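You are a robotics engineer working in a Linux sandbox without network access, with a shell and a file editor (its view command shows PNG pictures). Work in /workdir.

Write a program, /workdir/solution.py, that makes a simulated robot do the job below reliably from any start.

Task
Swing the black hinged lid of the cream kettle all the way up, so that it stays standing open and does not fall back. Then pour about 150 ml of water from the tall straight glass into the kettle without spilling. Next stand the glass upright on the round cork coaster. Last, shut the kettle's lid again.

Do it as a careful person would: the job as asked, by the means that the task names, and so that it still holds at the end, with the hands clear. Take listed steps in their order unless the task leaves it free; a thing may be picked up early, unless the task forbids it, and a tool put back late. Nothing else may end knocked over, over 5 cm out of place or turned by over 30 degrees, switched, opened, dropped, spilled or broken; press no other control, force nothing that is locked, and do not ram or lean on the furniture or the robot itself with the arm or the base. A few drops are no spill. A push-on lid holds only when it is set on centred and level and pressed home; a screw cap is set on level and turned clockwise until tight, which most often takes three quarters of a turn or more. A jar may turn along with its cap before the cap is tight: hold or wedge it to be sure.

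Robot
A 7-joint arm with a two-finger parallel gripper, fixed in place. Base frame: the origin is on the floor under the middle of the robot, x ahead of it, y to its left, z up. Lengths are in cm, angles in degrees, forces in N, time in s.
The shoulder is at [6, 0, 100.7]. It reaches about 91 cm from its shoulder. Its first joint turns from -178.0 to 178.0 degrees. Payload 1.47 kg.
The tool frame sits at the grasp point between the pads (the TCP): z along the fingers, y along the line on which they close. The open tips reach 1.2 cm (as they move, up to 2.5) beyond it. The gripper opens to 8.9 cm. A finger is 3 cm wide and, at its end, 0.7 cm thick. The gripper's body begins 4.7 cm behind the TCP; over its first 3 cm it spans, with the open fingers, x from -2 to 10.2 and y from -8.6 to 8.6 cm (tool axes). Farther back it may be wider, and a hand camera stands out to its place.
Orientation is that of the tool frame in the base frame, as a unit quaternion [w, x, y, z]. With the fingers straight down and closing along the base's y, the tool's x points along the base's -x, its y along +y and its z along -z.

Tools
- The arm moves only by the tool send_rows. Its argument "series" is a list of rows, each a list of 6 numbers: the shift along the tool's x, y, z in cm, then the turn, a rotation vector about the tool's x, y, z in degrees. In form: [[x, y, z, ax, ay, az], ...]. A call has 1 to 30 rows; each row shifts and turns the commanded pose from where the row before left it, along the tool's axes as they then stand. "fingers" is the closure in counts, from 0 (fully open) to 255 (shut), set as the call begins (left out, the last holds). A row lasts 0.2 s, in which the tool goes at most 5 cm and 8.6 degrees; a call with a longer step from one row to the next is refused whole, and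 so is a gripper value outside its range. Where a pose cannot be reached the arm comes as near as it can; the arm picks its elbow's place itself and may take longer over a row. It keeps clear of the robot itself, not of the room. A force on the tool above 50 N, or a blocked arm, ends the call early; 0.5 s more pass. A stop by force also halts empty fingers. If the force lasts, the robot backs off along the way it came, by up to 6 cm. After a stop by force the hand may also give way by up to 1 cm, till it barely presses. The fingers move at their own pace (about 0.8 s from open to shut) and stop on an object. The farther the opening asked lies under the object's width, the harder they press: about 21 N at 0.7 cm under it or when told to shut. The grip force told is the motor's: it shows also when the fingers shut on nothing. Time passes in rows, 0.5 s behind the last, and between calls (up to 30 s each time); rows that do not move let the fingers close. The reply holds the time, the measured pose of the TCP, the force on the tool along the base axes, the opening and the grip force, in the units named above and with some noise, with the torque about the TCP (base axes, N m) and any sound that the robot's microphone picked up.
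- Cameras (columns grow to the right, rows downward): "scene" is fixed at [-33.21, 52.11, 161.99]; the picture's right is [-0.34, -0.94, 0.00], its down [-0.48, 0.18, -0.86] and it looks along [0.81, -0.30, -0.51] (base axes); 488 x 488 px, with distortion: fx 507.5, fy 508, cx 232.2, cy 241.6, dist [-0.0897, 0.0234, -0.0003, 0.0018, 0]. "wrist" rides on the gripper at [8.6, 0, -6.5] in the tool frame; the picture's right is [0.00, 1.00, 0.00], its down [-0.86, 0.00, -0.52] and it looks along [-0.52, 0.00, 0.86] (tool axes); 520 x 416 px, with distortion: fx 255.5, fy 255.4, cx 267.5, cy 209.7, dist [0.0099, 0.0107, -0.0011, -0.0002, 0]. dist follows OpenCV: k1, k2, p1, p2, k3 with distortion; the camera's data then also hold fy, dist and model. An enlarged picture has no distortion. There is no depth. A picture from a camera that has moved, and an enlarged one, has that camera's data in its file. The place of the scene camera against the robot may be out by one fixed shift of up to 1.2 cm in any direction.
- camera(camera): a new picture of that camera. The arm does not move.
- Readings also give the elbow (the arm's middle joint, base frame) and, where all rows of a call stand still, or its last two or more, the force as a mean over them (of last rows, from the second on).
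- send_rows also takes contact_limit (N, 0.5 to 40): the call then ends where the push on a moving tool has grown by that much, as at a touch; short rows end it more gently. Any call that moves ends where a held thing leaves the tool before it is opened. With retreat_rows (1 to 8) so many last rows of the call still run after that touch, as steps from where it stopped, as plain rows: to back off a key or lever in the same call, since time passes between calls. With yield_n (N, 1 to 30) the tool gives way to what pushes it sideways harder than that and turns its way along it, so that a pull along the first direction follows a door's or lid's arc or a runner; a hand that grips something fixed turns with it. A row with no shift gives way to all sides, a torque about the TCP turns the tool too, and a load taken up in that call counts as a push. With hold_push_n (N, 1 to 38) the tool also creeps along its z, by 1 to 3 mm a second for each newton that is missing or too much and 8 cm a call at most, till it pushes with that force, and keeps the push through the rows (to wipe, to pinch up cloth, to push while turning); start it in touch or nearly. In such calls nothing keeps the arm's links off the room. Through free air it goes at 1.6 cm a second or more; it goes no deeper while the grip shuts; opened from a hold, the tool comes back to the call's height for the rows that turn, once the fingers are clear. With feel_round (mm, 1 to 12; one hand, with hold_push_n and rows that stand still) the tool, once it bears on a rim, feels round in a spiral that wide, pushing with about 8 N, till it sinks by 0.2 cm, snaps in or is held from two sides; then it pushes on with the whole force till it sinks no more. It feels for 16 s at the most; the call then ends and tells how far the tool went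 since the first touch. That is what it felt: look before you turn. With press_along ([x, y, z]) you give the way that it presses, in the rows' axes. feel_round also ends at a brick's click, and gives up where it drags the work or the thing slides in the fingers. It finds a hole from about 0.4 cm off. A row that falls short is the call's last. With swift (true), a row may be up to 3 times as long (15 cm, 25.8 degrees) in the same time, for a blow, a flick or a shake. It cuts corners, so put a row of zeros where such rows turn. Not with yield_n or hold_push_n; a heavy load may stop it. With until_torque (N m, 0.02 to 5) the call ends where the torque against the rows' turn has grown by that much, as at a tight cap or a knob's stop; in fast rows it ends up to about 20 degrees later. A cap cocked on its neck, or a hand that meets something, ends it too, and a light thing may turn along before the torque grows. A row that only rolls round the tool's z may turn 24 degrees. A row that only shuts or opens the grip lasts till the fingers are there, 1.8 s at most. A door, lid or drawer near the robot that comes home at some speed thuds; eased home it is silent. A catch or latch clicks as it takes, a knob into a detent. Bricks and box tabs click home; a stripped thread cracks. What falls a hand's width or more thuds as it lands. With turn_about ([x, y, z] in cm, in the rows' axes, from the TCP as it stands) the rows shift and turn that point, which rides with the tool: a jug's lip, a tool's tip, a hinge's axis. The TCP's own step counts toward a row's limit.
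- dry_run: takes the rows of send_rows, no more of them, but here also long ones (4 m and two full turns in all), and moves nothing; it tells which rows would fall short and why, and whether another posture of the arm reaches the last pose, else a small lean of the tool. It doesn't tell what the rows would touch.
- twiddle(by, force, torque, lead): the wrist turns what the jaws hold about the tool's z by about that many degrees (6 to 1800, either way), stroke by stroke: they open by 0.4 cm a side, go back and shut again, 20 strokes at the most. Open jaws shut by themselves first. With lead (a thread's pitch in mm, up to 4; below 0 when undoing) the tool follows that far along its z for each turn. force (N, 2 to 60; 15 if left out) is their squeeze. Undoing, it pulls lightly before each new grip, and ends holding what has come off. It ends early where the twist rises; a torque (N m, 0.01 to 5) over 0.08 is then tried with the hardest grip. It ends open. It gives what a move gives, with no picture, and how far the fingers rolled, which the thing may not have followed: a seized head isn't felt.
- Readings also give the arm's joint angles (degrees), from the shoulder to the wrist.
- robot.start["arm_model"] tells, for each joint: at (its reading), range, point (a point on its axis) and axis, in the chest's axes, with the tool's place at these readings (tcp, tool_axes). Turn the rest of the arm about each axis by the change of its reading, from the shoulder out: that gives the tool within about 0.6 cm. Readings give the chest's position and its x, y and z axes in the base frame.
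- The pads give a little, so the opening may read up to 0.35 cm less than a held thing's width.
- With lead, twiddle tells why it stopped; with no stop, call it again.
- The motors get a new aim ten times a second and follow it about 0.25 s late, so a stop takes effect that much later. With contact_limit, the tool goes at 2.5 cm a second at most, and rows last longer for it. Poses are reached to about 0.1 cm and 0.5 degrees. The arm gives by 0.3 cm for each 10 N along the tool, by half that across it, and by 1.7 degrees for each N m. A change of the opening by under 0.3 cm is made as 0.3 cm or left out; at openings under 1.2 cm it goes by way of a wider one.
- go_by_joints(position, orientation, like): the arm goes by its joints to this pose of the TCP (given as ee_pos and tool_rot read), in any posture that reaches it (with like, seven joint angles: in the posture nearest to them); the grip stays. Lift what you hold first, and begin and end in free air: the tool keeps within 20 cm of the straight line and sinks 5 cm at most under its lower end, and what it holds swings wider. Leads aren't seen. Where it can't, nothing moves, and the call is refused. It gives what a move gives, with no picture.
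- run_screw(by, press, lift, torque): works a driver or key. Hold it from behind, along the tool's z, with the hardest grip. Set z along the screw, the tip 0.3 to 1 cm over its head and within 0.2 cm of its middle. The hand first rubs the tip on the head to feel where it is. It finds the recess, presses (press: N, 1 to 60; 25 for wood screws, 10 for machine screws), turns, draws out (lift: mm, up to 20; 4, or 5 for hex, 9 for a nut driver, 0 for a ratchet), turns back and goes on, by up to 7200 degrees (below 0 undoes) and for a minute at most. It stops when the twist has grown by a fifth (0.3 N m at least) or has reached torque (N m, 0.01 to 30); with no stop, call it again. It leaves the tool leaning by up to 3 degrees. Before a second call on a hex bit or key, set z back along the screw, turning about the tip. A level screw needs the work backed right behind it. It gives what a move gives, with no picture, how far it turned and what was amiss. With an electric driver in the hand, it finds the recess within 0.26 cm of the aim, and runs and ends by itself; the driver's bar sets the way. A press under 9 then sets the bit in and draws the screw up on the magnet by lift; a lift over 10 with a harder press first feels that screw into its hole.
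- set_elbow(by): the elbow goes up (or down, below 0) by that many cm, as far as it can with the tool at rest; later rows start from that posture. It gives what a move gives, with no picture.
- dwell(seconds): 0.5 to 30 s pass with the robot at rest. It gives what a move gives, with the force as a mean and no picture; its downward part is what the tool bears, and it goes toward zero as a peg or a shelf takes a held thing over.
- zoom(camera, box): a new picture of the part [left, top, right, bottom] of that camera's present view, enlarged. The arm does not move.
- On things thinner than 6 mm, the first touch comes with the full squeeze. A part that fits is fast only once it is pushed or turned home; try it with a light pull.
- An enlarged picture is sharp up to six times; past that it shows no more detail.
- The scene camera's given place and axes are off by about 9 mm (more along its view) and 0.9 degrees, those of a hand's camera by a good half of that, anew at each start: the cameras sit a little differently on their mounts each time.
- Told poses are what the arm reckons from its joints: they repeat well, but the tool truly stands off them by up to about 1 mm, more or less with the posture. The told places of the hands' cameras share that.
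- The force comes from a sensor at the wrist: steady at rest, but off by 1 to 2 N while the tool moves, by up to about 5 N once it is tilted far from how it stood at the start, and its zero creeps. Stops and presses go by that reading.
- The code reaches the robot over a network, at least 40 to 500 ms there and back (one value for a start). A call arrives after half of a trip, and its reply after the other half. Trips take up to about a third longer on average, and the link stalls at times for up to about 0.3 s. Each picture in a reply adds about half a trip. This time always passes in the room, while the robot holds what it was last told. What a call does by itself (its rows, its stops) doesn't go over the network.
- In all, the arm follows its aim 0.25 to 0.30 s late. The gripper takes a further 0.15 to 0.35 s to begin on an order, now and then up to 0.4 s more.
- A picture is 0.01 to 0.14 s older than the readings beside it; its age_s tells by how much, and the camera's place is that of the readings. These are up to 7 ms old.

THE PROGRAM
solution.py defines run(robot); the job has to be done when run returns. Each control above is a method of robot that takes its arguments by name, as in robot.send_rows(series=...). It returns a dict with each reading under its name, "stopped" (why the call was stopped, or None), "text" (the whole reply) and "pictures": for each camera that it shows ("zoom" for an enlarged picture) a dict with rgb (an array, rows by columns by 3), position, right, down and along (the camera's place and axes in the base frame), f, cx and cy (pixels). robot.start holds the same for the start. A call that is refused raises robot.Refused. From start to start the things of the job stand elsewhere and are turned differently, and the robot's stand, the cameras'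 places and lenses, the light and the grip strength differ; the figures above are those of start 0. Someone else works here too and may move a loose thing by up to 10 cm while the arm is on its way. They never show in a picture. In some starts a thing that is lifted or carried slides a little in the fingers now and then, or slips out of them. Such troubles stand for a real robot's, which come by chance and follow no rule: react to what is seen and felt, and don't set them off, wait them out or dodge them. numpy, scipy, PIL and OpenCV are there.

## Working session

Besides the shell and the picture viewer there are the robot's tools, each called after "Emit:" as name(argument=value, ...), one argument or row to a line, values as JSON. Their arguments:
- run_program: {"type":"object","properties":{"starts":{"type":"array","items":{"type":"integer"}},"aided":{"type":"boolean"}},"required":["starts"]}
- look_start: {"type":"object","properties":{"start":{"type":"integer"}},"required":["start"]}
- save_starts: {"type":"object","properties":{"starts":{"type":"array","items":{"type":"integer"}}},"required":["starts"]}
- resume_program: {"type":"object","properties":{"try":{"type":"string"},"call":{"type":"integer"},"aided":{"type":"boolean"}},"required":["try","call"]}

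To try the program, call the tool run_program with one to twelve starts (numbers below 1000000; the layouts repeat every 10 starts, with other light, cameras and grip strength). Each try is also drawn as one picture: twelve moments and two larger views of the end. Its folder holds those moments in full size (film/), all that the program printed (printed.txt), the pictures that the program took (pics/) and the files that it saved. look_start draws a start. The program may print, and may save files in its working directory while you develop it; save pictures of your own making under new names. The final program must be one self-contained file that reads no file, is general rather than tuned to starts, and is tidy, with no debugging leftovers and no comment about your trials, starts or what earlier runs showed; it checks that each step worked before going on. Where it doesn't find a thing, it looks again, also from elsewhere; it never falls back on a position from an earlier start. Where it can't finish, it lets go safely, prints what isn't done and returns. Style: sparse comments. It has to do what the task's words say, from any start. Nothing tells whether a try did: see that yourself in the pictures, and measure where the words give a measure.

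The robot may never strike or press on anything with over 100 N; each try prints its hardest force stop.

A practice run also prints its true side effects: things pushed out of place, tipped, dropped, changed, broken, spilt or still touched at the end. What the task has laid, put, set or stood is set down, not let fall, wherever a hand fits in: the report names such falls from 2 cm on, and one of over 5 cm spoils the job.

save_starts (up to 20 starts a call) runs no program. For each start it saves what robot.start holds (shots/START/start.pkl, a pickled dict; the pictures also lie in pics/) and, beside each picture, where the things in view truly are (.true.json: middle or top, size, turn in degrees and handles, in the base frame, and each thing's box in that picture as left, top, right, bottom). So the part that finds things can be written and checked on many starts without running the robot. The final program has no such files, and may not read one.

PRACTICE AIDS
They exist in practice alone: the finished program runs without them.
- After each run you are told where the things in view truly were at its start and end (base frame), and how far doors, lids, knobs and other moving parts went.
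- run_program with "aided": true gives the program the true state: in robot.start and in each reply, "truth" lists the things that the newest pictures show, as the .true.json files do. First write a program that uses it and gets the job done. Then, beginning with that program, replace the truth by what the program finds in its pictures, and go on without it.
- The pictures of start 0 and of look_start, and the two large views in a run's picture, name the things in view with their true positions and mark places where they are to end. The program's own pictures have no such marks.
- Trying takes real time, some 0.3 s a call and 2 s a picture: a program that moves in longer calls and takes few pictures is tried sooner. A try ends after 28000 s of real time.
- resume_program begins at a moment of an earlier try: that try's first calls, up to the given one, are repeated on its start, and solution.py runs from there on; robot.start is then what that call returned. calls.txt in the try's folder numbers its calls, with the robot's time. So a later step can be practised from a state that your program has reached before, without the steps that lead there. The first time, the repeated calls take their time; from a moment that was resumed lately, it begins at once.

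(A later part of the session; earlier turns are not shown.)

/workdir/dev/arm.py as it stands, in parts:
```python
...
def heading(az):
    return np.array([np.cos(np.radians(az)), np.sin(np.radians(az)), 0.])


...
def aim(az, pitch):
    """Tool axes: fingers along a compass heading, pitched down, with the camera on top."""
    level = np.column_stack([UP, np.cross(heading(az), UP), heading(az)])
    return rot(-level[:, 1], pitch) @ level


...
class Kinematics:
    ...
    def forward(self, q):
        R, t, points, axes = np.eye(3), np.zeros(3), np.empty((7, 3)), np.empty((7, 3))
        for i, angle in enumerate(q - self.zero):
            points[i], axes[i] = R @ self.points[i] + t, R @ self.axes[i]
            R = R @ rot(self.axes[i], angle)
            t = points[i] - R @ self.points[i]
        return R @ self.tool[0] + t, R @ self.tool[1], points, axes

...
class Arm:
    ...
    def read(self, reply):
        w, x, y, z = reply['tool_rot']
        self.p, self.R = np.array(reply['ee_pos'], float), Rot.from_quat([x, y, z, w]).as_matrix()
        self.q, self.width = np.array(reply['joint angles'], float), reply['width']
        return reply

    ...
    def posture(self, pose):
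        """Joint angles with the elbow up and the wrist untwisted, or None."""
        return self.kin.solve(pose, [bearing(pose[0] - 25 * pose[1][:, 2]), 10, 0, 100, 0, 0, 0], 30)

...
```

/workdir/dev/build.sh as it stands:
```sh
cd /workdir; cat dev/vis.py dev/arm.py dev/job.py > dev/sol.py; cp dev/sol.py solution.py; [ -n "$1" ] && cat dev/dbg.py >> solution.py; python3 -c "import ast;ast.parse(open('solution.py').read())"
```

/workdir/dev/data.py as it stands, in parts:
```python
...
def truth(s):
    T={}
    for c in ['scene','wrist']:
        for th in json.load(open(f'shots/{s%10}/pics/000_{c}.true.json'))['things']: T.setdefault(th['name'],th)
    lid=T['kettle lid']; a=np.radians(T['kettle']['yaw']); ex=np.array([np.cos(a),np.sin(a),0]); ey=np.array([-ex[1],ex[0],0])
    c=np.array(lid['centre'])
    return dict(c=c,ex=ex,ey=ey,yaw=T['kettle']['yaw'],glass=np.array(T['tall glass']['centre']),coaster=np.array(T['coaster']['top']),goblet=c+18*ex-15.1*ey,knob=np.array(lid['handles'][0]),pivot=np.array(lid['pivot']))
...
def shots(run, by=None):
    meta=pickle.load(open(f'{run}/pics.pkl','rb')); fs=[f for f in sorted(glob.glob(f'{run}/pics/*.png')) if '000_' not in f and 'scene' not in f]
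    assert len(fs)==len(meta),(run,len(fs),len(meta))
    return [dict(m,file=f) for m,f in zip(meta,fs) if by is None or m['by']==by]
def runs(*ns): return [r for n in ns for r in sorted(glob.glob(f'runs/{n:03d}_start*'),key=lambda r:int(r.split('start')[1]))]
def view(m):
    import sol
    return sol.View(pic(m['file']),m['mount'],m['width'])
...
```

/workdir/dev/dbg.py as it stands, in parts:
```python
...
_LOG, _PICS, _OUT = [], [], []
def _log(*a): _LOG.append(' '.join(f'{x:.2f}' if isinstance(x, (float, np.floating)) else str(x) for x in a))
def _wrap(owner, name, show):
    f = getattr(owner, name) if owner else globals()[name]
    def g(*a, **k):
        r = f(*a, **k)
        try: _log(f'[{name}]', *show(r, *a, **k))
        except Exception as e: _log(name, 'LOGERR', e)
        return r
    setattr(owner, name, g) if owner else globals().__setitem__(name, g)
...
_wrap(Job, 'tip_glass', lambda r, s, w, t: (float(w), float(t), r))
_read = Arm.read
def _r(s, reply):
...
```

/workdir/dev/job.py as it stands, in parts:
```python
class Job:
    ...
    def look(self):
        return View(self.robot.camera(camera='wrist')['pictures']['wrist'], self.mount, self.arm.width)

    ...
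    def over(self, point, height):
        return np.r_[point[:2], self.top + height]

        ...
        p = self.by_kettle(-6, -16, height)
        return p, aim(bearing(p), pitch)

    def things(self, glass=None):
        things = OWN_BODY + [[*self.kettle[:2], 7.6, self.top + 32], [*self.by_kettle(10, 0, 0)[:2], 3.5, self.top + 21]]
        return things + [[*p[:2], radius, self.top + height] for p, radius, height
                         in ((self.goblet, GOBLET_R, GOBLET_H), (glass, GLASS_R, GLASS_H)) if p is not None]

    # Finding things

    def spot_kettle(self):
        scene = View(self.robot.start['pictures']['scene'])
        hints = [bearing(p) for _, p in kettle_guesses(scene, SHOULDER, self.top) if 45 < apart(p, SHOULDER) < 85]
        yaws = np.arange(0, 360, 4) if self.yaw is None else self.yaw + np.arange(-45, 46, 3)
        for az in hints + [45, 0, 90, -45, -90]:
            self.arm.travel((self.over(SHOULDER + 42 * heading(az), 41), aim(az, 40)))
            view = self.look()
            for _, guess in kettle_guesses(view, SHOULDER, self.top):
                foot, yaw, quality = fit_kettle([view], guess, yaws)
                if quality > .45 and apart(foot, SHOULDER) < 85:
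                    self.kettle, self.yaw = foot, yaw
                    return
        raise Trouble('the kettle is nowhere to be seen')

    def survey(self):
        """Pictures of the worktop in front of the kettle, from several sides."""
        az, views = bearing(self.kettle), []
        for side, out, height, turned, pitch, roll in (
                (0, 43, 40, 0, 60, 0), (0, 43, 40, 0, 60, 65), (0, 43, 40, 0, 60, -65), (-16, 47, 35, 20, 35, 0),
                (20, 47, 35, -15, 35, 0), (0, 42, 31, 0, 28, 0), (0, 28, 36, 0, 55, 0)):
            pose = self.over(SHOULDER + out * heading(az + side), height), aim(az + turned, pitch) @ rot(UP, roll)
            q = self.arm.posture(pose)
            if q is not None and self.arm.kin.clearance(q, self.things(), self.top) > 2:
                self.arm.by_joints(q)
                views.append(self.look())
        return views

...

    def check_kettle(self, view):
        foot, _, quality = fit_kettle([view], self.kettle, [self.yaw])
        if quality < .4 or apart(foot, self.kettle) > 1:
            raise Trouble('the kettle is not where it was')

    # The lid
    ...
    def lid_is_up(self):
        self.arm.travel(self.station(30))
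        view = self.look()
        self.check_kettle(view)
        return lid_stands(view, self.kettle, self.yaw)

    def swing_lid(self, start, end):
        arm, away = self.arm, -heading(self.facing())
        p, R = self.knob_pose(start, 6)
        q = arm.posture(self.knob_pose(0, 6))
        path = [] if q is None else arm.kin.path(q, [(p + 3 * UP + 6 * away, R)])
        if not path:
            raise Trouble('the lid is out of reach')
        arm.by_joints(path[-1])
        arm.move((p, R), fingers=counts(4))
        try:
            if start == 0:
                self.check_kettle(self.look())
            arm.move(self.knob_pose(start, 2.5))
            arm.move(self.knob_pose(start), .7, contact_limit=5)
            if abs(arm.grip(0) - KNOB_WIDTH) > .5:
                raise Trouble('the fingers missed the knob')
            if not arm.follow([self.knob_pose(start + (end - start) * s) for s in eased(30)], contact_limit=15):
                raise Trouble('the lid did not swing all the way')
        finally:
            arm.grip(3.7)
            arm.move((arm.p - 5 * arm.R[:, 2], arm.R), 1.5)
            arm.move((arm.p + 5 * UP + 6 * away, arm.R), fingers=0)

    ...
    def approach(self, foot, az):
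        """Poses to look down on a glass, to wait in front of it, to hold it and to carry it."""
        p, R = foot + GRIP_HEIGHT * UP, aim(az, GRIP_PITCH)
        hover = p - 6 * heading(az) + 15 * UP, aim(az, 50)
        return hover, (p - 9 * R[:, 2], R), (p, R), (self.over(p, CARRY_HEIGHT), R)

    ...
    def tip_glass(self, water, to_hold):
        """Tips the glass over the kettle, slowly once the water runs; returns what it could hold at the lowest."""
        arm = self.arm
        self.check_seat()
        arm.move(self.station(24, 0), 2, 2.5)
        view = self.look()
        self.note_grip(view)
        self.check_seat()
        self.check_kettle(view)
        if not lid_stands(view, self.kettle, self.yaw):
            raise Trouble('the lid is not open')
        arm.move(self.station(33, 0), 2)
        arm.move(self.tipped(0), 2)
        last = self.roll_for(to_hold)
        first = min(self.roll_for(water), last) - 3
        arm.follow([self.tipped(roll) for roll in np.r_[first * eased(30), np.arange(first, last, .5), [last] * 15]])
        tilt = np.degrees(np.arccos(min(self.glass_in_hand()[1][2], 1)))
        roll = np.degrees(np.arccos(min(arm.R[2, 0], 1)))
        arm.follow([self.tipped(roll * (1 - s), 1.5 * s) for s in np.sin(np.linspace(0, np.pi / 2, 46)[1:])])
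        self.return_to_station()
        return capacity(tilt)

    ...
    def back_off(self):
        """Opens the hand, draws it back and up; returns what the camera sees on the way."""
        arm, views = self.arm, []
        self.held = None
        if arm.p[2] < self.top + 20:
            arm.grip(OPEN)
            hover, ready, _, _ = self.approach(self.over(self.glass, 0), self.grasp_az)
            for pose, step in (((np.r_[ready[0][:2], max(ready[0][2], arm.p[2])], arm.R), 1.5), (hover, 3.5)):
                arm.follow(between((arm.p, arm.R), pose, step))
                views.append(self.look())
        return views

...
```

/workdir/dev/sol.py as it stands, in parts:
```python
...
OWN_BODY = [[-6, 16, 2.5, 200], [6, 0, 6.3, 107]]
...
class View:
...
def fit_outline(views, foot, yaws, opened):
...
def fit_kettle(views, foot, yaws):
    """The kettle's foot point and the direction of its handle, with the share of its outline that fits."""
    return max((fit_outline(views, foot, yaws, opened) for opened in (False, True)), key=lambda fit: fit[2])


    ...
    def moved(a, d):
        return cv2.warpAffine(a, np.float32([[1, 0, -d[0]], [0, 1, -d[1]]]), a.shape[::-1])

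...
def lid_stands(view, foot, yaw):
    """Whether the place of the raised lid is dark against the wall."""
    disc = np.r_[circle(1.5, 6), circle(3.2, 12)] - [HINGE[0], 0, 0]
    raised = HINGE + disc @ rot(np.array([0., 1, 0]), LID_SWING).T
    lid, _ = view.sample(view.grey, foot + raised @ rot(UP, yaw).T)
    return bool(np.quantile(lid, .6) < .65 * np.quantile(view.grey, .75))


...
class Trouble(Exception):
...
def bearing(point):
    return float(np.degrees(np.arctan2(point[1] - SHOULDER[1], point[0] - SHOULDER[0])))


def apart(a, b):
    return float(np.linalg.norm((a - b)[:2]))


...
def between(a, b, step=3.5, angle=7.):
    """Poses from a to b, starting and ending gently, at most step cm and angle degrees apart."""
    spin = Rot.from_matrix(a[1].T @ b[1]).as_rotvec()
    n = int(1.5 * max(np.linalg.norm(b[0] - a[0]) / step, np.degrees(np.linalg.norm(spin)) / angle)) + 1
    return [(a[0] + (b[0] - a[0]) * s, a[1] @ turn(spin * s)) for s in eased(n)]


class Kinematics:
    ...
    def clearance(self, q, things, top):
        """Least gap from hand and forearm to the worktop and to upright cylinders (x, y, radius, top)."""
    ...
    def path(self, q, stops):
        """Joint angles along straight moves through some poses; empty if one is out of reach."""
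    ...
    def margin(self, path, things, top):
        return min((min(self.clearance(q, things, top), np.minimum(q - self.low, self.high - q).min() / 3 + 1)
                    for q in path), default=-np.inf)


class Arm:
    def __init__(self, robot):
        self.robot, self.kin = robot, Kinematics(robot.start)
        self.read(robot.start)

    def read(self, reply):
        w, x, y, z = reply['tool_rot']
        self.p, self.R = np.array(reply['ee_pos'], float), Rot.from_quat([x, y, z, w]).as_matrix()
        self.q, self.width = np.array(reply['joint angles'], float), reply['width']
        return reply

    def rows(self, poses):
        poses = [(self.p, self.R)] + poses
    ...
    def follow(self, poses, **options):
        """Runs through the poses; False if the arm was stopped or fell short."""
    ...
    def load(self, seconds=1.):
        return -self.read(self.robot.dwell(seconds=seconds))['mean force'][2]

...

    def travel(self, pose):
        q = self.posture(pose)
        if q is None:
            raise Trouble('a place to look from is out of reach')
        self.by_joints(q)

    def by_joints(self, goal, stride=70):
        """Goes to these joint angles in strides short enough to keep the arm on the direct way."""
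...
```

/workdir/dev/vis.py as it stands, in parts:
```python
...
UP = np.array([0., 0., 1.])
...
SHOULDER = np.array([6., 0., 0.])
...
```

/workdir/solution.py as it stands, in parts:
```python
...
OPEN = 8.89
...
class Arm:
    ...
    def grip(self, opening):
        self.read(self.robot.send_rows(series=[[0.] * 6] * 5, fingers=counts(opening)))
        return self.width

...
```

```bash
cd /workdir
cat dev/vis.py dev/arm.py > solution.py; cat >> solution.py <<'E'

def run(robot):
    np.set_printoptions(precision=0, suppress=True, linewidth=200)
    arm = Arm(robot)
    print('range', arm.kin.low, arm.kin.high)
    print('start', arm.q, arm.p)
    def go(q, like=True):
        p, R = arm.kin.forward(q)[:2]
        x, y, z, w = map(float, Rot.from_matrix(R).as_quat())
        try:
            r = arm.read(robot.go_by_joints(position=p.tolist(), orientation=[w, x, y, z], **(dict(like=q.tolist()) if like else {})))
            print(q, '->', arm.q, r['t'], p)
            return r
        except robot.Refused as e:
            print(q, 'REFUSED', e)
    az = 87
    goal = arm.posture((SHOULDER + 42 * heading(az) + 132 * UP, aim(az, 40)))
    for q in np.linspace(arm.q, goal, 7)[1:]:
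        r = go(q)
    print(r and r['text'])
    for dq in ([0]*7, [0,5,0,0,0,0,0], [0,10,0,0,0,0,0], [0,-5,0,0,0,0,0], [-40,0,0,0,0,0,0], [0]*7):
        go(goal + dq)
E
```

```text
(no output)
```

Emit:
run_program(
  starts=[24],
)

```text
start 24: the program ran to its end; ended at 17 s after 12 calls; force stops 0; side effects: none; picture: runs/016_start24/film.png
truly, at the start (base frame, cm): kettle lid middle [6.6, 64.9, 112.5], turned to -0.0 degrees (shut 0.0, open 82.0); tall glass middle [-1.1, 42.6, 98.5], turned 94.0 degrees; kettle middle [9.4, 64.8, 102.4], turned 0.0 degrees; coaster top [9.8, 44.7, 91.6], turned 84.0 degrees; sponge middle [23.0, 34.8, 92.6]; used goblet middle [24.5, 49.8, 99.5], turned -90.0 degrees
truly, at the end (base frame, cm): kettle lid middle [6.6, 64.9, 112.5], turned to -0.0 degrees (shut 0.0, open 82.0); tall glass middle [-1.1, 42.6, 98.5], turned 94.0 degrees; kettle middle [9.4, 64.8, 102.4], turned 0.0 degrees; coaster top [9.8, 44.7, 91.6], turned 84.0 degrees; used goblet middle [24.5, 49.8, 99.5], turned -90.0 degrees; kettle switch middle [11.8, 55.1, 94.8], turned to 0.0 degrees (shut 0.0, open 14.0); coaster middle [9.8, 44.7, 91.3], turned 84.0 degrees; sponge middle [23.0, 34.8, 92.6]
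truly, parts that move: kettle lid turns from 0 (shut) to 82 (open) degrees: -0 at the start, -0 to -0 on the way, -0 at the end; kettle switch turns from 0 (shut) to 14 (open) degrees: 0 at the start, 0 to 0 on the way, 0 at the end
range [-175. -116. -175.   -3. -175.  -95. -175.] [175. 118. 175. 181. 175. 178. 175.]
start [  40.  -14.    6.   65.    2.  128. -133.] [ 24.  21. 133.]
[  47.  -18.    5.   74.    2.  116. -111.] -> [  48.  -18.    5.   74.    2.  116. -111.] 1.2 [ 24.  26. 132.]
[ 55. -22.   4.  82.   1. 103. -89.] -> [ 54. -21.   5.  82.   2. 104. -89.] 2.5 [ 22.  30. 132.]
[ 63. -26.   3.  90.   1.  90. -66.] -> [ 62. -25.   4.  90.   1.  91. -67.] 3.8 [ 20.  34. 132.]
[ 71. -29.   2.  98.   1.  78. -44.] -> [ 69. -30.   3.  99.   2.  78. -45.] 5.1 [ 17.  38. 132.]
[ 79. -33.   1. 107.   0.  65. -22.] -> [ 77. -34.   2. 107.   2.  65. -23.] 6.4 [ 13.  40. 132.]
[ 87. -37.   0. 115.   0.  52.  -0.] -> [ 85. -38.   1. 115.   2.  52.  -1.] 7.7 [  8.  42. 132.]
t: 7.7
ee_pos: [8.21, 41.92, 131.96]
tool_rot: [-0.291, 0.657, 0.624, 0.307]
wrist_force: [0.4, -0.2, 0.2]
wrist_torque: [0.0, 0.03, 0.03]
width: 8.88
grasp_force: 0.1
joint angles: [84.9, -37.5, 1.2, 115.3, 1.7, 52.1, -1.3]
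elbow: [4.7, -13.61, 127.09]
chest position: [-0.01, -0.01, 100.71]
chest axes: [[1.0, 0.0, 0.0], [0.0, 1.0, 0.0], [0.0, 0.0, 1.0]]
[ 87. -37.   0. 115.   0.  52.  -0.] -> [ 85. -38.   1. 115.   2.  52.  -1.] 8.6 [  8.  42. 132.]
[ 87. -32.   0. 115.   0.  52.  -0.] -> [ 84. -32.   2. 115.   2.  52.  -2.] 9.6 [  8.  45. 128.]
[ 87. -27.   0. 115.   0.  52.  -0.] -> [ 84. -28.   2. 115.   2.  52.  -2.] 10.5 [  8.  47. 124.]
[ 87. -42.   0. 115.   0.  52.  -0.] -> [ 85. -42.   1. 115.   2.  52.  -2.] 12.5 [  8.  39. 136.]
[ 47. -37.   0. 115.   0.  52.  -0.] -> [ 46. -37.   1. 115.   1.  52.  -1.] 14.1 [ 35.  31. 132.]
[ 87. -37.   0. 115.   0.  52.  -0.] -> [ 85. -38.   1. 115.   2.  52.  -1.] 16.5 [  8.  42. 132.]
```

```bash
cd /workdir; for r in runs/014_* ; do echo $r; grep by_joints $r/log.txt | grep '\] *\[.*\] *\[' | tail -n +2 | cut -c13-110; done; grep -c . runs/014_start20/calls.txt; grep -c go_by runs/014_start2[0-3]/calls.txt; tail -1 runs/014_start20/calls.txt
```

```text
runs/014_start133
[ 79. -26.  -0. 115. -48.  59.  64.] [-4. -0.  3.  0.  2. -1. -1.] 24.50 
[ 50. -31.  -0. 144.  -0.  -3.   0.] [-1.  0.  1. -0.  3.  0. -3.] 39.60 
runs/014_start20
[ 43. -21.  -0.  92.  -0.  79.  65.] [-3. -0.  2.  0.  1. -0. -1.] 8.70 
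[ 79. -26.  -0. 115. -48.  59.  64.] [-4.  0.  3. -0.  2. -1. -1.] 18.80 
[ 49. -31.  -0. 144.   0.  -3.  -0.] [-1.  0.  2. -0.  3.  0. -2.] 33.30 
[ 49. -31.  -0. 144.   0.  -3.  -0.] [-0.  0. -0. -0. -4. -0.  4.] 56.90 
runs/014_start21
[ 84. -26.  -0. 115. -48.  59.  64.] [-4.  0.  3.  0.  2. -1. -1.] 26.60 
[ 54. -19.  -0. 135.  -0.  -6.   0.] [-1. -0.  2.  0.  4. -0. -3.] 41.90 
[ 84. -26.  -0. 115. -48.  59.  64.] [-4. -0.  3.  0.  2. -1. -1.] 138.90 
[ 84. -26.  -0. 115. -48.  60.  64.] [-4. -0.  3.  0.  2. -1. -1.] 222.70 
[ 54. -20.  -0. 135.  -0.  -6.   0.] [-0. -0.  1. -0.  5.  0. -4.] 236.20 
[ 20.  10.  -9.  93.  88.  79. -18.] [ 3.  0. -3. -0.  1.  1. -0.] 348.60 
runs/014_start22
runs/014_start23
[ 79. -26.  -0. 115. -48.  59.  64.] [-4. -0.  3.  0.  2. -1. -1.] 31.50 
[  -9.  -10.   24.  103. -144.  -60.  126.] [ 4.  0. -3. -0. -1.  0.  1.] 84.00 
runs/014_start24
runs/014_start247
runs/014_start25
[ 79. -26.  -0. 116. -48.  59.  64.] [-4.  0.  3.  0.  2. -1. -1.] 27.50 
runs/014_start26
[  38.    7.   12.   83. -157.  -57.  140.] [  9.  -0. -10.   0.   2.  -1.  -1.] 72.80 
runs/014_start27
runs/014_start28
[ 80. -26.  -0. 115. -48.  59.  64.] [-4. -0.  3.  0.  2. -1. -1.] 30.20 
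[ 13.  16.  -6.  86.  87.  83. -17.] [ 4.  0. -5. -0.  1.  1.  0.] 187.30 
runs/014_start29
97
runs/014_start20/calls.txt:25
runs/014_start21/calls.txt:60
runs/014_start22/calls.txt:25
runs/014_start23/calls.txt:26
97 183.1 s camera
```

```bash
cd /workdir; sh dev/build.sh; cat > dev/t26.py <<'E'
import sys,glob,pickle; sys.path.insert(0,'/workdir/dev')
from sol import *
from data import truth
np.set_printoptions(precision=0, suppress=True, linewidth=200)
for d in sorted(glob.glob('shots/*/start.pkl'),key=lambda s:int(s.split('/')[1])):
    s=int(d.split('/')[1]); st=pickle.load(open(d,'rb'))
    class Rb: start=st
    arm=Arm(Rb); T=truth(s); az=bearing(T['c'])
    goal=arm.posture((SHOULDER+42*heading(az)+132*UP,aim(az,40)))
    things=OWN_BODY+[[*T['c'][:2],7.6,116],[*T['goblet'][:2],4.3,108],[*T['glass'][:2],3.2,106]]
    cl=[arm.kin.clearance(q,things,91) for q in np.linspace(arm.q,goal,30)]
    zs=[arm.kin.forward(q)[0][2] for q in np.linspace(arm.q,goal,30)]
    print(s,arm.q,arm.p,'az %.0f'%az,'clear %.1f at %d'%(min(cl),np.argmin(cl)),'z %.0f..%.0f'%(min(zs),max(zs)))
E
python3 dev/t26.py
```

```text
0 [ 26.  29. 126.  53. -36. 139. -54.] [  3.  32. 133.] az 43 clear -0.2 at 16 z 120..133
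1 [ 20.  26. 125.  54. -33. 137. -57.] [  4.  32. 133.] az 47 clear -0.5 at 16 z 120..133
2 [  78.  -21.  -30.   67.  -14.  131. -140.] [ 30.  11. 133.] az -6 clear 7.4 at 29 z 132..133
3 [123.  -7. -26.  58.  -4. 128. -85.] [  5.  32. 133.] az 43 clear 5.0 at 0 z 132..133
4 [  59.  -33.  -17.  100.  -10.  112. -140.] [ 30.  12. 123.] az 90 clear 4.8 at 29 z 123..132
5 [  80.  -24.  -34.   67.  -18.  132. -144.] [ 31.   6. 133.] az 43 clear 12.5 at 29 z 132..133
6 [  62.  -12.    0.   63.    0.  128. -118.] [ 19.  26. 133.] az 47 clear 10.6 at 0 z 132..133
7 [  74.    7.   -4.   42.    1.  132. -110.] [ 18.  35. 133.] az 39 clear 9.2 at 0 z 132..134
8 [  61.  -11.    4.   63.    1.  128. -114.] [ 18.  27. 133.] az 43 clear 9.5 at 0 z 132..133
9 [  84.  -27.  -36.   66.  -22.  134. -144.] [ 32.   4. 133.] az 39 clear 12.7 at 29 z 132..133
10 [  79.  -22.  -31.   67.  -15.  131. -141.] [ 31.   9. 133.] az 43 clear 12.5 at 29 z 132..133
11 [  78.  -21.  -31.   67.  -14.  131. -141.] [ 31.  10. 133.] az 47 clear 12.2 at 29 z 132..133
12 [-42. -17.  12.  67.   4. 129. 152.] [ 30. -10. 133.] az -6 clear 2.6 at 10 z 132..133
13 [  84.  -24.  -34.   66.  -18.  132. -140.] [ 31.   8. 133.] az 43 clear 12.5 at 29 z 132..133
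14 [  76.  -37.  -25.  100.  -16.  114. -131.] [ 30.  12. 123.] az 90 clear 4.8 at 29 z 123..132
15 [  71.   -9.    4.   61.    1.  128. -105.] [ 13.  29. 133.] az 43 clear 7.7 at 0 z 132..133
16 [ 39.  36. 133.  51. -49. 146. -44.] [  2.  32. 133.] az 47 clear -1.9 at 15 z 120..133
17 [  54.  -13.    1.   64.    0.  128. -125.] [ 22.  23. 133.] az 39 clear 11.5 at 0 z 132..133
18 [  76.  -22.  -31.   67.  -15.  131. -143.] [ 31.   8. 133.] az 43 clear 12.5 at 29 z 132..133
19 [  38.   -0.    0.   51.    0.  129. -142.] [ 33.  21. 133.] az 39 clear 12.5 at 9 z 132..133
20 [  71.  -20.  -28.   67.  -12.  130. -143.] [ 30.  10. 133.] az 43 clear 12.5 at 29 z 132..133
21 [  42.    1.    4.   49.   -0.  130. -134.] [ 30.  25. 133.] az 47 clear 11.7 at 16 z 132..133
22 [-45. -14.  -1.  66.  -0. 128. 134.] [ 25. -20. 133.] az -6 clear 3.3 at 12 z 132..133
24 [  40.  -14.    6.   65.    2.  128. -133.] [ 24.  21. 133.] az 90 clear 4.8 at 29 z 132..133
28 [  59.   -3.   11.   46.    1.  136. -109.] [ 15.  28. 136.] az 43 clear 8.8 at 0 z 132..136
29 [  44.  -14.    3.   65.    1.  128. -133.] [ 24.  21. 133.] az 39 clear 11.6 at 0 z 132..133
32 [-109.  -34.   37.   64.   31.  139.  128.] [ 31.  -6. 133.] az -6 clear -5.0 at 16 z 132..134
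34 [  51.  -13.    4.   64.    1.  128. -124.] [ 22.  24. 133.] az 90 clear 4.8 at 29 z 132..133
42 [-29. -15.  -8.  66.  -3. 128. 141.] [ 26. -18. 133.] az -6 clear 5.0 at 10 z 132..133
44 [  52.  -32.  -14.  100.   -8.  111. -143.] [ 30.  12. 123.] az 90 clear 4.8 at 29 z 123..132
54 [  57.  -12.    4.   64.    1.  128. -119.] [ 19.  25. 133.] az 90 clear 4.8 at 29 z 132..133
64 [ 96.  -6.  -4.  58.  -1. 128. -88.] [  5.  32. 133.] az 90 clear 4.6 at 0 z 132..133
1004 [127.  -7. -28.  58.  -4. 129. -84.] [  5.  32. 133.] az 90 clear 4.8 at 29 z 132..133
50002 [  88.  -32.  -37.   65.  -28.  138. -146.] [ 32.  -1. 133.] az -6 clear 7.4 at 29 z 132..134
999998 [  62.  -11.    5.   62.    1.  128. -112.] [ 16.  28. 133.] az 43 clear 8.9 at 0 z 132..133
```

```bash
cd /workdir; cat > dev/t27.py <<'E'
import sys; sys.path.insert(0,'/workdir/dev')
from sol import *
from data import *
from multiprocessing import Pool
def one(r):
    out=[]; rng=np.random.default_rng(1)
    for m in shots(r):
        if m['by'] not in('lid_is_up','swing_lid','tip_glass'): continue
        v=view(m); k,y=m['kettle'],m['yaw']
        def chk(k):
            op=m['by']!='swing_lid' and lid_stands(v,k,y)
            f,yy,q=fit_outline([v],k,[y],op); return op,apart(f,k),q,yy-y
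        base=chk(k); moved=[]
        for d in (2,3,5,8):
            for _ in range(3):
                c=chk(k+d*heading(rng.uniform(0,360))); moved.append((d,c[1],c[2]))
        out.append((r,m['by'],base,moved))
    return out
if __name__=='__main__':
    R=sum(Pool(4).map(one,[r for r in runs(13,14) if not r.endswith('24')]),[])
    for by in('lid_is_up','swing_lid','tip_glass'):
        for op in (False,True):
            a=np.array([x[2][1:] for x in R if x[1]==by and x[2][0]==op])
            if len(a): print(by,op,len(a),'offset max %.2f'%a[:,0].max(),'q min %.2f'%a[:,1].min(),'dyaw',np.abs(a[:,2]).max().round(1), np.sort(a[:,1])[:4],np.sort(a[:,0])[-4:])
        m=np.array(sum([x[3] for x in R if x[1]==by],[]))
        for d in (2,3,5,8):
            x=m[m[:,0]==d]; near=x[x[:,1]<1.2]
            print('   moved',d,len(x),'near',len(near),'their q',np.sort(near[:,2])[-5:])
E
nproc; time python3 dev/t27.py
```

```text
2
lid_is_up False 30 offset max 0.57 q min 0.72 dyaw 2.8 [0.72 0.72 0.74 0.74] [0.41 0.42 0.52 0.57]
lid_is_up True 32 offset max 0.31 q min 0.71 dyaw 1.6 [0.71 0.72 0.72 0.73] [0.26 0.26 0.3  0.31]
   moved 2 186 near 0 their q []
   moved 3 186 near 12 their q [0.22 0.25 0.27 0.3  0.32]
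   moved 5 186 near 72 their q [0.31 0.31 0.31 0.31 0.33]
   moved 8 186 near 76 their q [0.22 0.24 0.24 0.26 0.27]
swing_lid False 15 offset max 0.21 q min 0.62 dyaw 1.6 [0.62 0.62 0.64 0.64] [0.19 0.2  0.21 0.21]
   moved 2 45 near 0 their q []
   moved 3 45 near 7 their q [0.17 0.23 0.27 0.31 0.33]
   moved 5 45 near 13 their q [0.24 0.24 0.27 0.28 0.31]
   moved 8 45 near 10 their q [0.16 0.17 0.22 0.24 0.24]
tip_glass True 17 offset max 0.55 q min 0.48 dyaw 6.8 [0.48 0.6  0.62 0.65] [0.29 0.32 0.39 0.55]
   moved 2 51 near 0 their q []
   moved 3 51 near 14 their q [0.26 0.26 0.26 0.26 0.44]
   moved 5 51 near 13 their q [0.2  0.22 0.22 0.24 0.27]
   moved 8 51 near 24 their q [0.16 0.18 0.21 0.22 0.23]
real	0m24.083s
user	0m47.544s
sys	0m0.139s
```

```bash
cd /workdir; python3 - <<'E'
import re
a=open('dev/arm.py').read()
i=a.index("    def travel(self, pose):")
a=a[:i]+'''    def by_joints(self, goal):
        """Goes to these joint angles in strides short enough for the arm to keep its posture."""
        for q in np.linspace(self.q, goal, int(np.abs(goal - self.q).max() / 30) + 2)[1:]:
            p, R = self.kin.forward(q)[:2]
            x, y, z, w = map(float, Rot.from_matrix(R).as_quat())
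            try:
                reply = self.robot.go_by_joints(position=p.tolist(), orientation=[w, x, y, z], like=q.tolist())
            except self.robot.Refused:
                stopped = not self.follow(between((self.p, self.R), (p, R))) and np.allclose(q, goal)
            else:
                stopped = self.read(reply)['stopped']
            if stopped:
                raise Trouble('the arm was stopped on its way')
'''
a=a.replace('''                    for q in path), default=-np.inf)
''','''                    for q in path), default=-np.inf)

    def route(self, q, goal, things, top):
        """Joint angles to go through: the goal alone, or a detour first where that is clearly less tight."""
        def room(via):
            return self.margin(np.r_[np.linspace(q, via, 8), np.linspace(via, goal, 8)], things, top)

        middle = (q + goal) / 2
        direct = room(middle)
        if direct < 3:
            via = max(middle + np.r_[30 * np.eye(7)[:4], -30 * np.eye(7)[:4]], key=room)
            if room(via) > direct + 1:
                return [via, goal]
        return [goal]
''')
open('dev/arm.py','w').write(a)
j=open('dev/job.py').read()
j=j.replace('''    # Finding things
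''','''    def go(self, goal):
        known = (OWN_BODY, self.top + 22) if self.kettle is None else (self.things(self.glass), self.top)
        for q in self.arm.kin.route(self.arm.q, goal, *known):
            self.arm.by_joints(q)

    def travel(self, pose):
        q = self.arm.posture(pose)
        if q is None:
            raise Trouble('a place to look from is out of reach')
        self.go(q)

    # Finding things
''')
j=j.replace('self.arm.travel(','self.travel(').replace("                self.arm.by_joints(q)\n                views","                self.go(q)\n                views").replace('arm.by_joints(path[-1])','self.go(path[-1])').replace("                self.arm.by_joints(q)\n                if self.arm.reaches","                self.go(q)\n                if self.arm.reaches")
j=j.replace('''    def check_kettle(self, view):
        foot, _, quality = fit_kettle([view], self.kettle, [self.yaw])
        if quality < .4 or apart(foot, self.kettle) > 1:
            raise Trouble('the kettle is not where it was')
''','''    def check_kettle(self, view, opened):
        foot, _, quality = fit_outline([view], self.kettle, [self.yaw], opened)
        if quality < .4 or apart(foot, self.kettle) > 1:
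            raise Trouble('the kettle is not where it was')
''')
j=j.replace('''        self.check_kettle(view)
        return lid_stands(view, self.kettle, self.yaw)
''','''        opened = lid_stands(view, self.kettle, self.yaw)
        self.check_kettle(view, opened)
        return opened
''')
j=j.replace("self.check_kettle(self.look())","self.check_kettle(self.look(), False)")
j=j.replace('''        self.check_kettle(view)
        if not lid_stands(view, self.kettle, self.yaw):
            raise Trouble('the lid is not open')
''','''        if not lid_stands(view, self.kettle, self.yaw):
            raise Trouble('the lid is not open')
        self.check_kettle(view, True)
''')
open('dev/job.py','w').write(j)
E
grep -n "by_joints\|check_kettle\|travel" dev/job.py; sh dev/build.sh; cat > dev/t26.py <<'E'
import sys,glob,pickle,time; sys.path.insert(0,'/workdir/dev')
from sol import *
from data import truth
np.set_printoptions(precision=0, suppress=True, linewidth=200)
for d in sorted(glob.glob('shots/*/start.pkl'),key=lambda s:int(s.split('/')[1])):
    s=int(d.split('/')[1]); st=pickle.load(open(d,'rb'))
    class Rb: start=st
    arm=Arm(Rb); T=truth(s); az=bearing(T['c'])
    goal=arm.posture((SHOULDER+42*heading(az)+132*UP,aim(az,40)))
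    things=OWN_BODY+[[*T['c'][:2],7.6,116],[*T['goblet'][:2],4.3,108],[*T['glass'][:2],3.2,106]]
    t=time.time(); rt=arm.kin.route(arm.q,goal,OWN_BODY,113); t=time.time()-t
    if len(rt)==1: continue
    way=np.r_[np.linspace(arm.q,rt[0],20),np.linspace(rt[0],goal,20)]
    cl=[arm.kin.clearance(q,things,91) for q in way]
    zs=[arm.kin.forward(q)[0][2] for q in way]
    print(s,arm.q,rt[0]-(arm.q+goal)/2,'clear %.1f at %d'%(min(cl),np.argmin(cl)),'z %.0f..%.0f'%(min(zs),max(zs)),'%.2f'%t)
E
python3 dev/t26.py
```

```text
46:            self.arm.by_joints(q)
48:    def travel(self, pose):
61:            self.travel((self.over(SHOULDER + 42 * heading(az), 41), aim(az, 40)))
125:    def check_kettle(self, view, opened):
141:        self.travel(self.station(30))
144:        self.check_kettle(view, opened)
158:                self.check_kettle(self.look(), False)
294:        self.check_kettle(view, True)
0 [ 26.  29. 126.  53. -36. 139. -54.] [  0.   0. -30.   0.   0.   0.   0.] clear 7.1 at 11 z 120..133 0.02
1 [ 20.  26. 125.  54. -33. 137. -57.] [  0.   0. -30.   0.   0.   0.   0.] clear 7.1 at 12 z 120..133 0.02
12 [-42. -17.  12.  67.   4. 129. 152.] [30.  0.  0.  0.  0.  0.  0.] clear 3.7 at 2 z 132..133 0.02
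16 [ 39.  36. 133.  51. -49. 146. -44.] [  0.   0. -30.   0.   0.   0.   0.] clear 5.4 at 12 z 120..133 0.02
32 [-109.  -34.   37.   64.   31.  139.  128.] [ 0. 30.  0.  0.  0.  0.  0.] clear 3.9 at 33 z 117..133 0.02
```

```bash
cd /workdir; sed -i 's/(OWN_BODY, self.top + 22)/(OWN_BODY, self.top + 24)/' dev/job.py; for r in runs/014_* ; do echo $r; grep 'find_held_rim' $r/log.txt | cut -c17-60 | tr '\n' ' '; echo; done; cat dev/mk_resume.py
```

```text
runs/014_start133
[-0.05  0.06 -0.  ] [-0.06  0.04 -0.  ] [-0.13 -0.17  0.02] [ 0.07  0.19 -0.06] [-0.04 -0.07 -0.01] 
runs/014_start20
[0.03 0.03 0.15] [ 0.   -0.04 -0.01] [-0.   -0.01  0.01] [ 0.04  0.01 -0.02] [ 0.03  0.03 -0.02] 
runs/014_start21
[-0.19 -0.03  0.06] [-0.05  0.1  -0.07] [-0.04  0.08 -0.03] [-0.27 -0.04 -0.04] [-0.15  0.1  -0.06] [ 0.04  0.23 -0.  ] [-0.22 -0.07  0.15] [-0.12  0.02 -0.05] [ 0.09  0.23 -0.02] [-0.21 -0.08  0.09] [-0.21  0.81 -0.34] 
runs/014_start22
[0.01 0.02 0.1 ] [ 0.04 -0.02 -0.02] [ 0.06 -0.   -0.  ] [-0.06  0.04  0.02] [-0.02  0.01  0.  ] 
runs/014_start23
[-0.04  0.06 -0.15] [-0.06  0.03  0.05] [-0.08 -0.04 -0.  ] [ 0.04  0.15 -0.08] [-0.09 -0.01  0.01] 
runs/014_start24

runs/014_start247
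[0.01 0.14 0.03] [-0.04 -0.02 -0.  ] [-0.03  0.02  0.  ] [-0.01  0.02 -0.01] [-0.04  0.01  0.  ] 
runs/014_start25
[-0.09  0.1   0.06] [-0.35 -0.19  0.13] [ 0.04  0.07 -0.03] [ 0.11  0.25 -0.05] [-0.05  0.03  0.01] 
runs/014_start26
[-0.18 -0.34  0.23] [ 0.17  0.24 -0.19] [ 0.01  0.04 -0.03] [-0.   -0.    0.05] [-0.03  0.09 -0.02] 
runs/014_start27
[-0.14  0.    0.1 ] [-0.07  0.03 -0.05] [-0.05  0.12  0.02] [-0.06  0.09 -0.01] [-0.09  0.07  0.  ] 
runs/014_start28
[-0.02  0.04  0.1 ] [-0.04  0.02  0.02] [-0.08 -0.02 -0.01] [ 0.02  0.07 -0.03] [-0.01  0.04  0.01] 
runs/014_start29
[ 0.04 -0.25  0.12] [ 0.15  0.2  -0.09] [-0.05  0.04 -0.02] [-0.08 -0.   -0.01] [-0.03  0.02  0.04] 
"""mk_resume.py RUN PICINDEX BODYFILE: solution.py = sol.py + state at that picture + body"""
import sys,pickle,numpy as np
run,idx,body=sys.argv[1],int(sys.argv[2]),sys.argv[3]
m=pickle.load(open(f'{run}/pics.pkl','rb'))[idx-1]
st=pickle.load(open(f"shots/{int(run.split('start')[1])%10}/start.pkl",'rb'))
S={k:st[k] for k in ('arm_model','chest axes','chest position')}
A=lambda a:'None' if a is None else f'np.array({np.asarray(a).tolist()})'
src=open('dev/sol.py').read()+f'''
_S={S!r}
_K=Kinematics
Kinematics=lambda start:_K(_S)
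np.set_printoptions(precision=2, suppress=True, linewidth=200)
def mk(robot):
    if 'ee_pos' not in robot.start or 'joint angles' not in robot.start: robot.start.update(robot.dwell(seconds=.5))
    j=Job(robot); j.mount={A(m['mount'])}; j.top={float(m['top'])}; j.kettle={A(m['kettle'])}; j.yaw={float(m['yaw'])}; j.glass={A(m['glass'])}; j.coaster={A(m['coaster'])}
    j.held={'None' if m['held'] is None else '('+A(m['held'][0])+','+A(m['held'][1])+')'}
    return j
'''+open(body).read()
open('solution.py','w').write(src)
```

```bash
cd /workdir; python3 - <<'E'
j=open('dev/job.py').read()
j=j.replace('''            arm.grip(OPEN)
            hover, ready, _, _ = self.approach(self.over(self.glass, 0), self.grasp_az)
''','''            foot = self.over(arm.p if arm.width < OPEN - 1 or self.glass is None else self.glass, 0)
            hover, ready, _, _ = self.approach(foot, bearing(SHOULDER + arm.R[:, 2]))
            arm.grip(OPEN)
''')
open('dev/job.py','w').write(j)
d=open('dev/dbg.py').read()
d=d.replace("_read = Arm.read","_wrap(Kinematics, 'route', lambda r, *a: ('DETOUR', r[0].round()) if len(r) > 1 else 1 / 0)\n_read = Arm.read")
d=d.replace("except Exception as e: _log(name, 'LOGERR', e)","except ZeroDivisionError: pass\n        except Exception as e: _log(name, 'LOGERR', e)")
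d=d.replace('''def run(robot):
    try:''','''class _Spy:
    def __init__(s, robot): s.r = robot
    def __getattr__(s, n):
        f = getattr(s.r, n)
        if n not in ('go_by_joints', 'send_rows'): return f
        def g(**k):
            try: return f(**k)
            except s.r.Refused as e:
                _log('REFUSED', n, k.get('like'), e); _OUT.append('REFUSED'); raise
        return g
def run(robot):
    robot = _Spy(robot)
    try:''')
open('dev/dbg.py','w').write(d)
E
cat > dev/inj_move.py <<'E'

_gb = Job.get_bearings
def _inj(s):
    _gb(s)
    if not hasattr(s, 'injected'):
        s.injected = True
        rng = np.random.default_rng(int(abs(s.arm.kin.zero.sum()) * 10))
        for what, d in (('glass', 9), ('coaster', 9.5)):
            while True:
                a = rng.uniform(0, 360); p = getattr(s, what) + d * heading(a)
                if apart(p, s.kettle) > 15 and 33 < apart(p, SHOULDER) < 62 and apart(p, s.goblet) > 11 and apart(p, s.coaster if what == 'glass' else s.glass) > 9: break
            setattr(s, what, p); _OUT.append(f'INJ {what} {(a - bearing(p) + 180) % 360 - 180:.0f}')
Job.get_bearings = _inj
E
sh dev/build.sh dbg; cat dev/inj_move.py >> solution.py
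```

```text
(no output)
```

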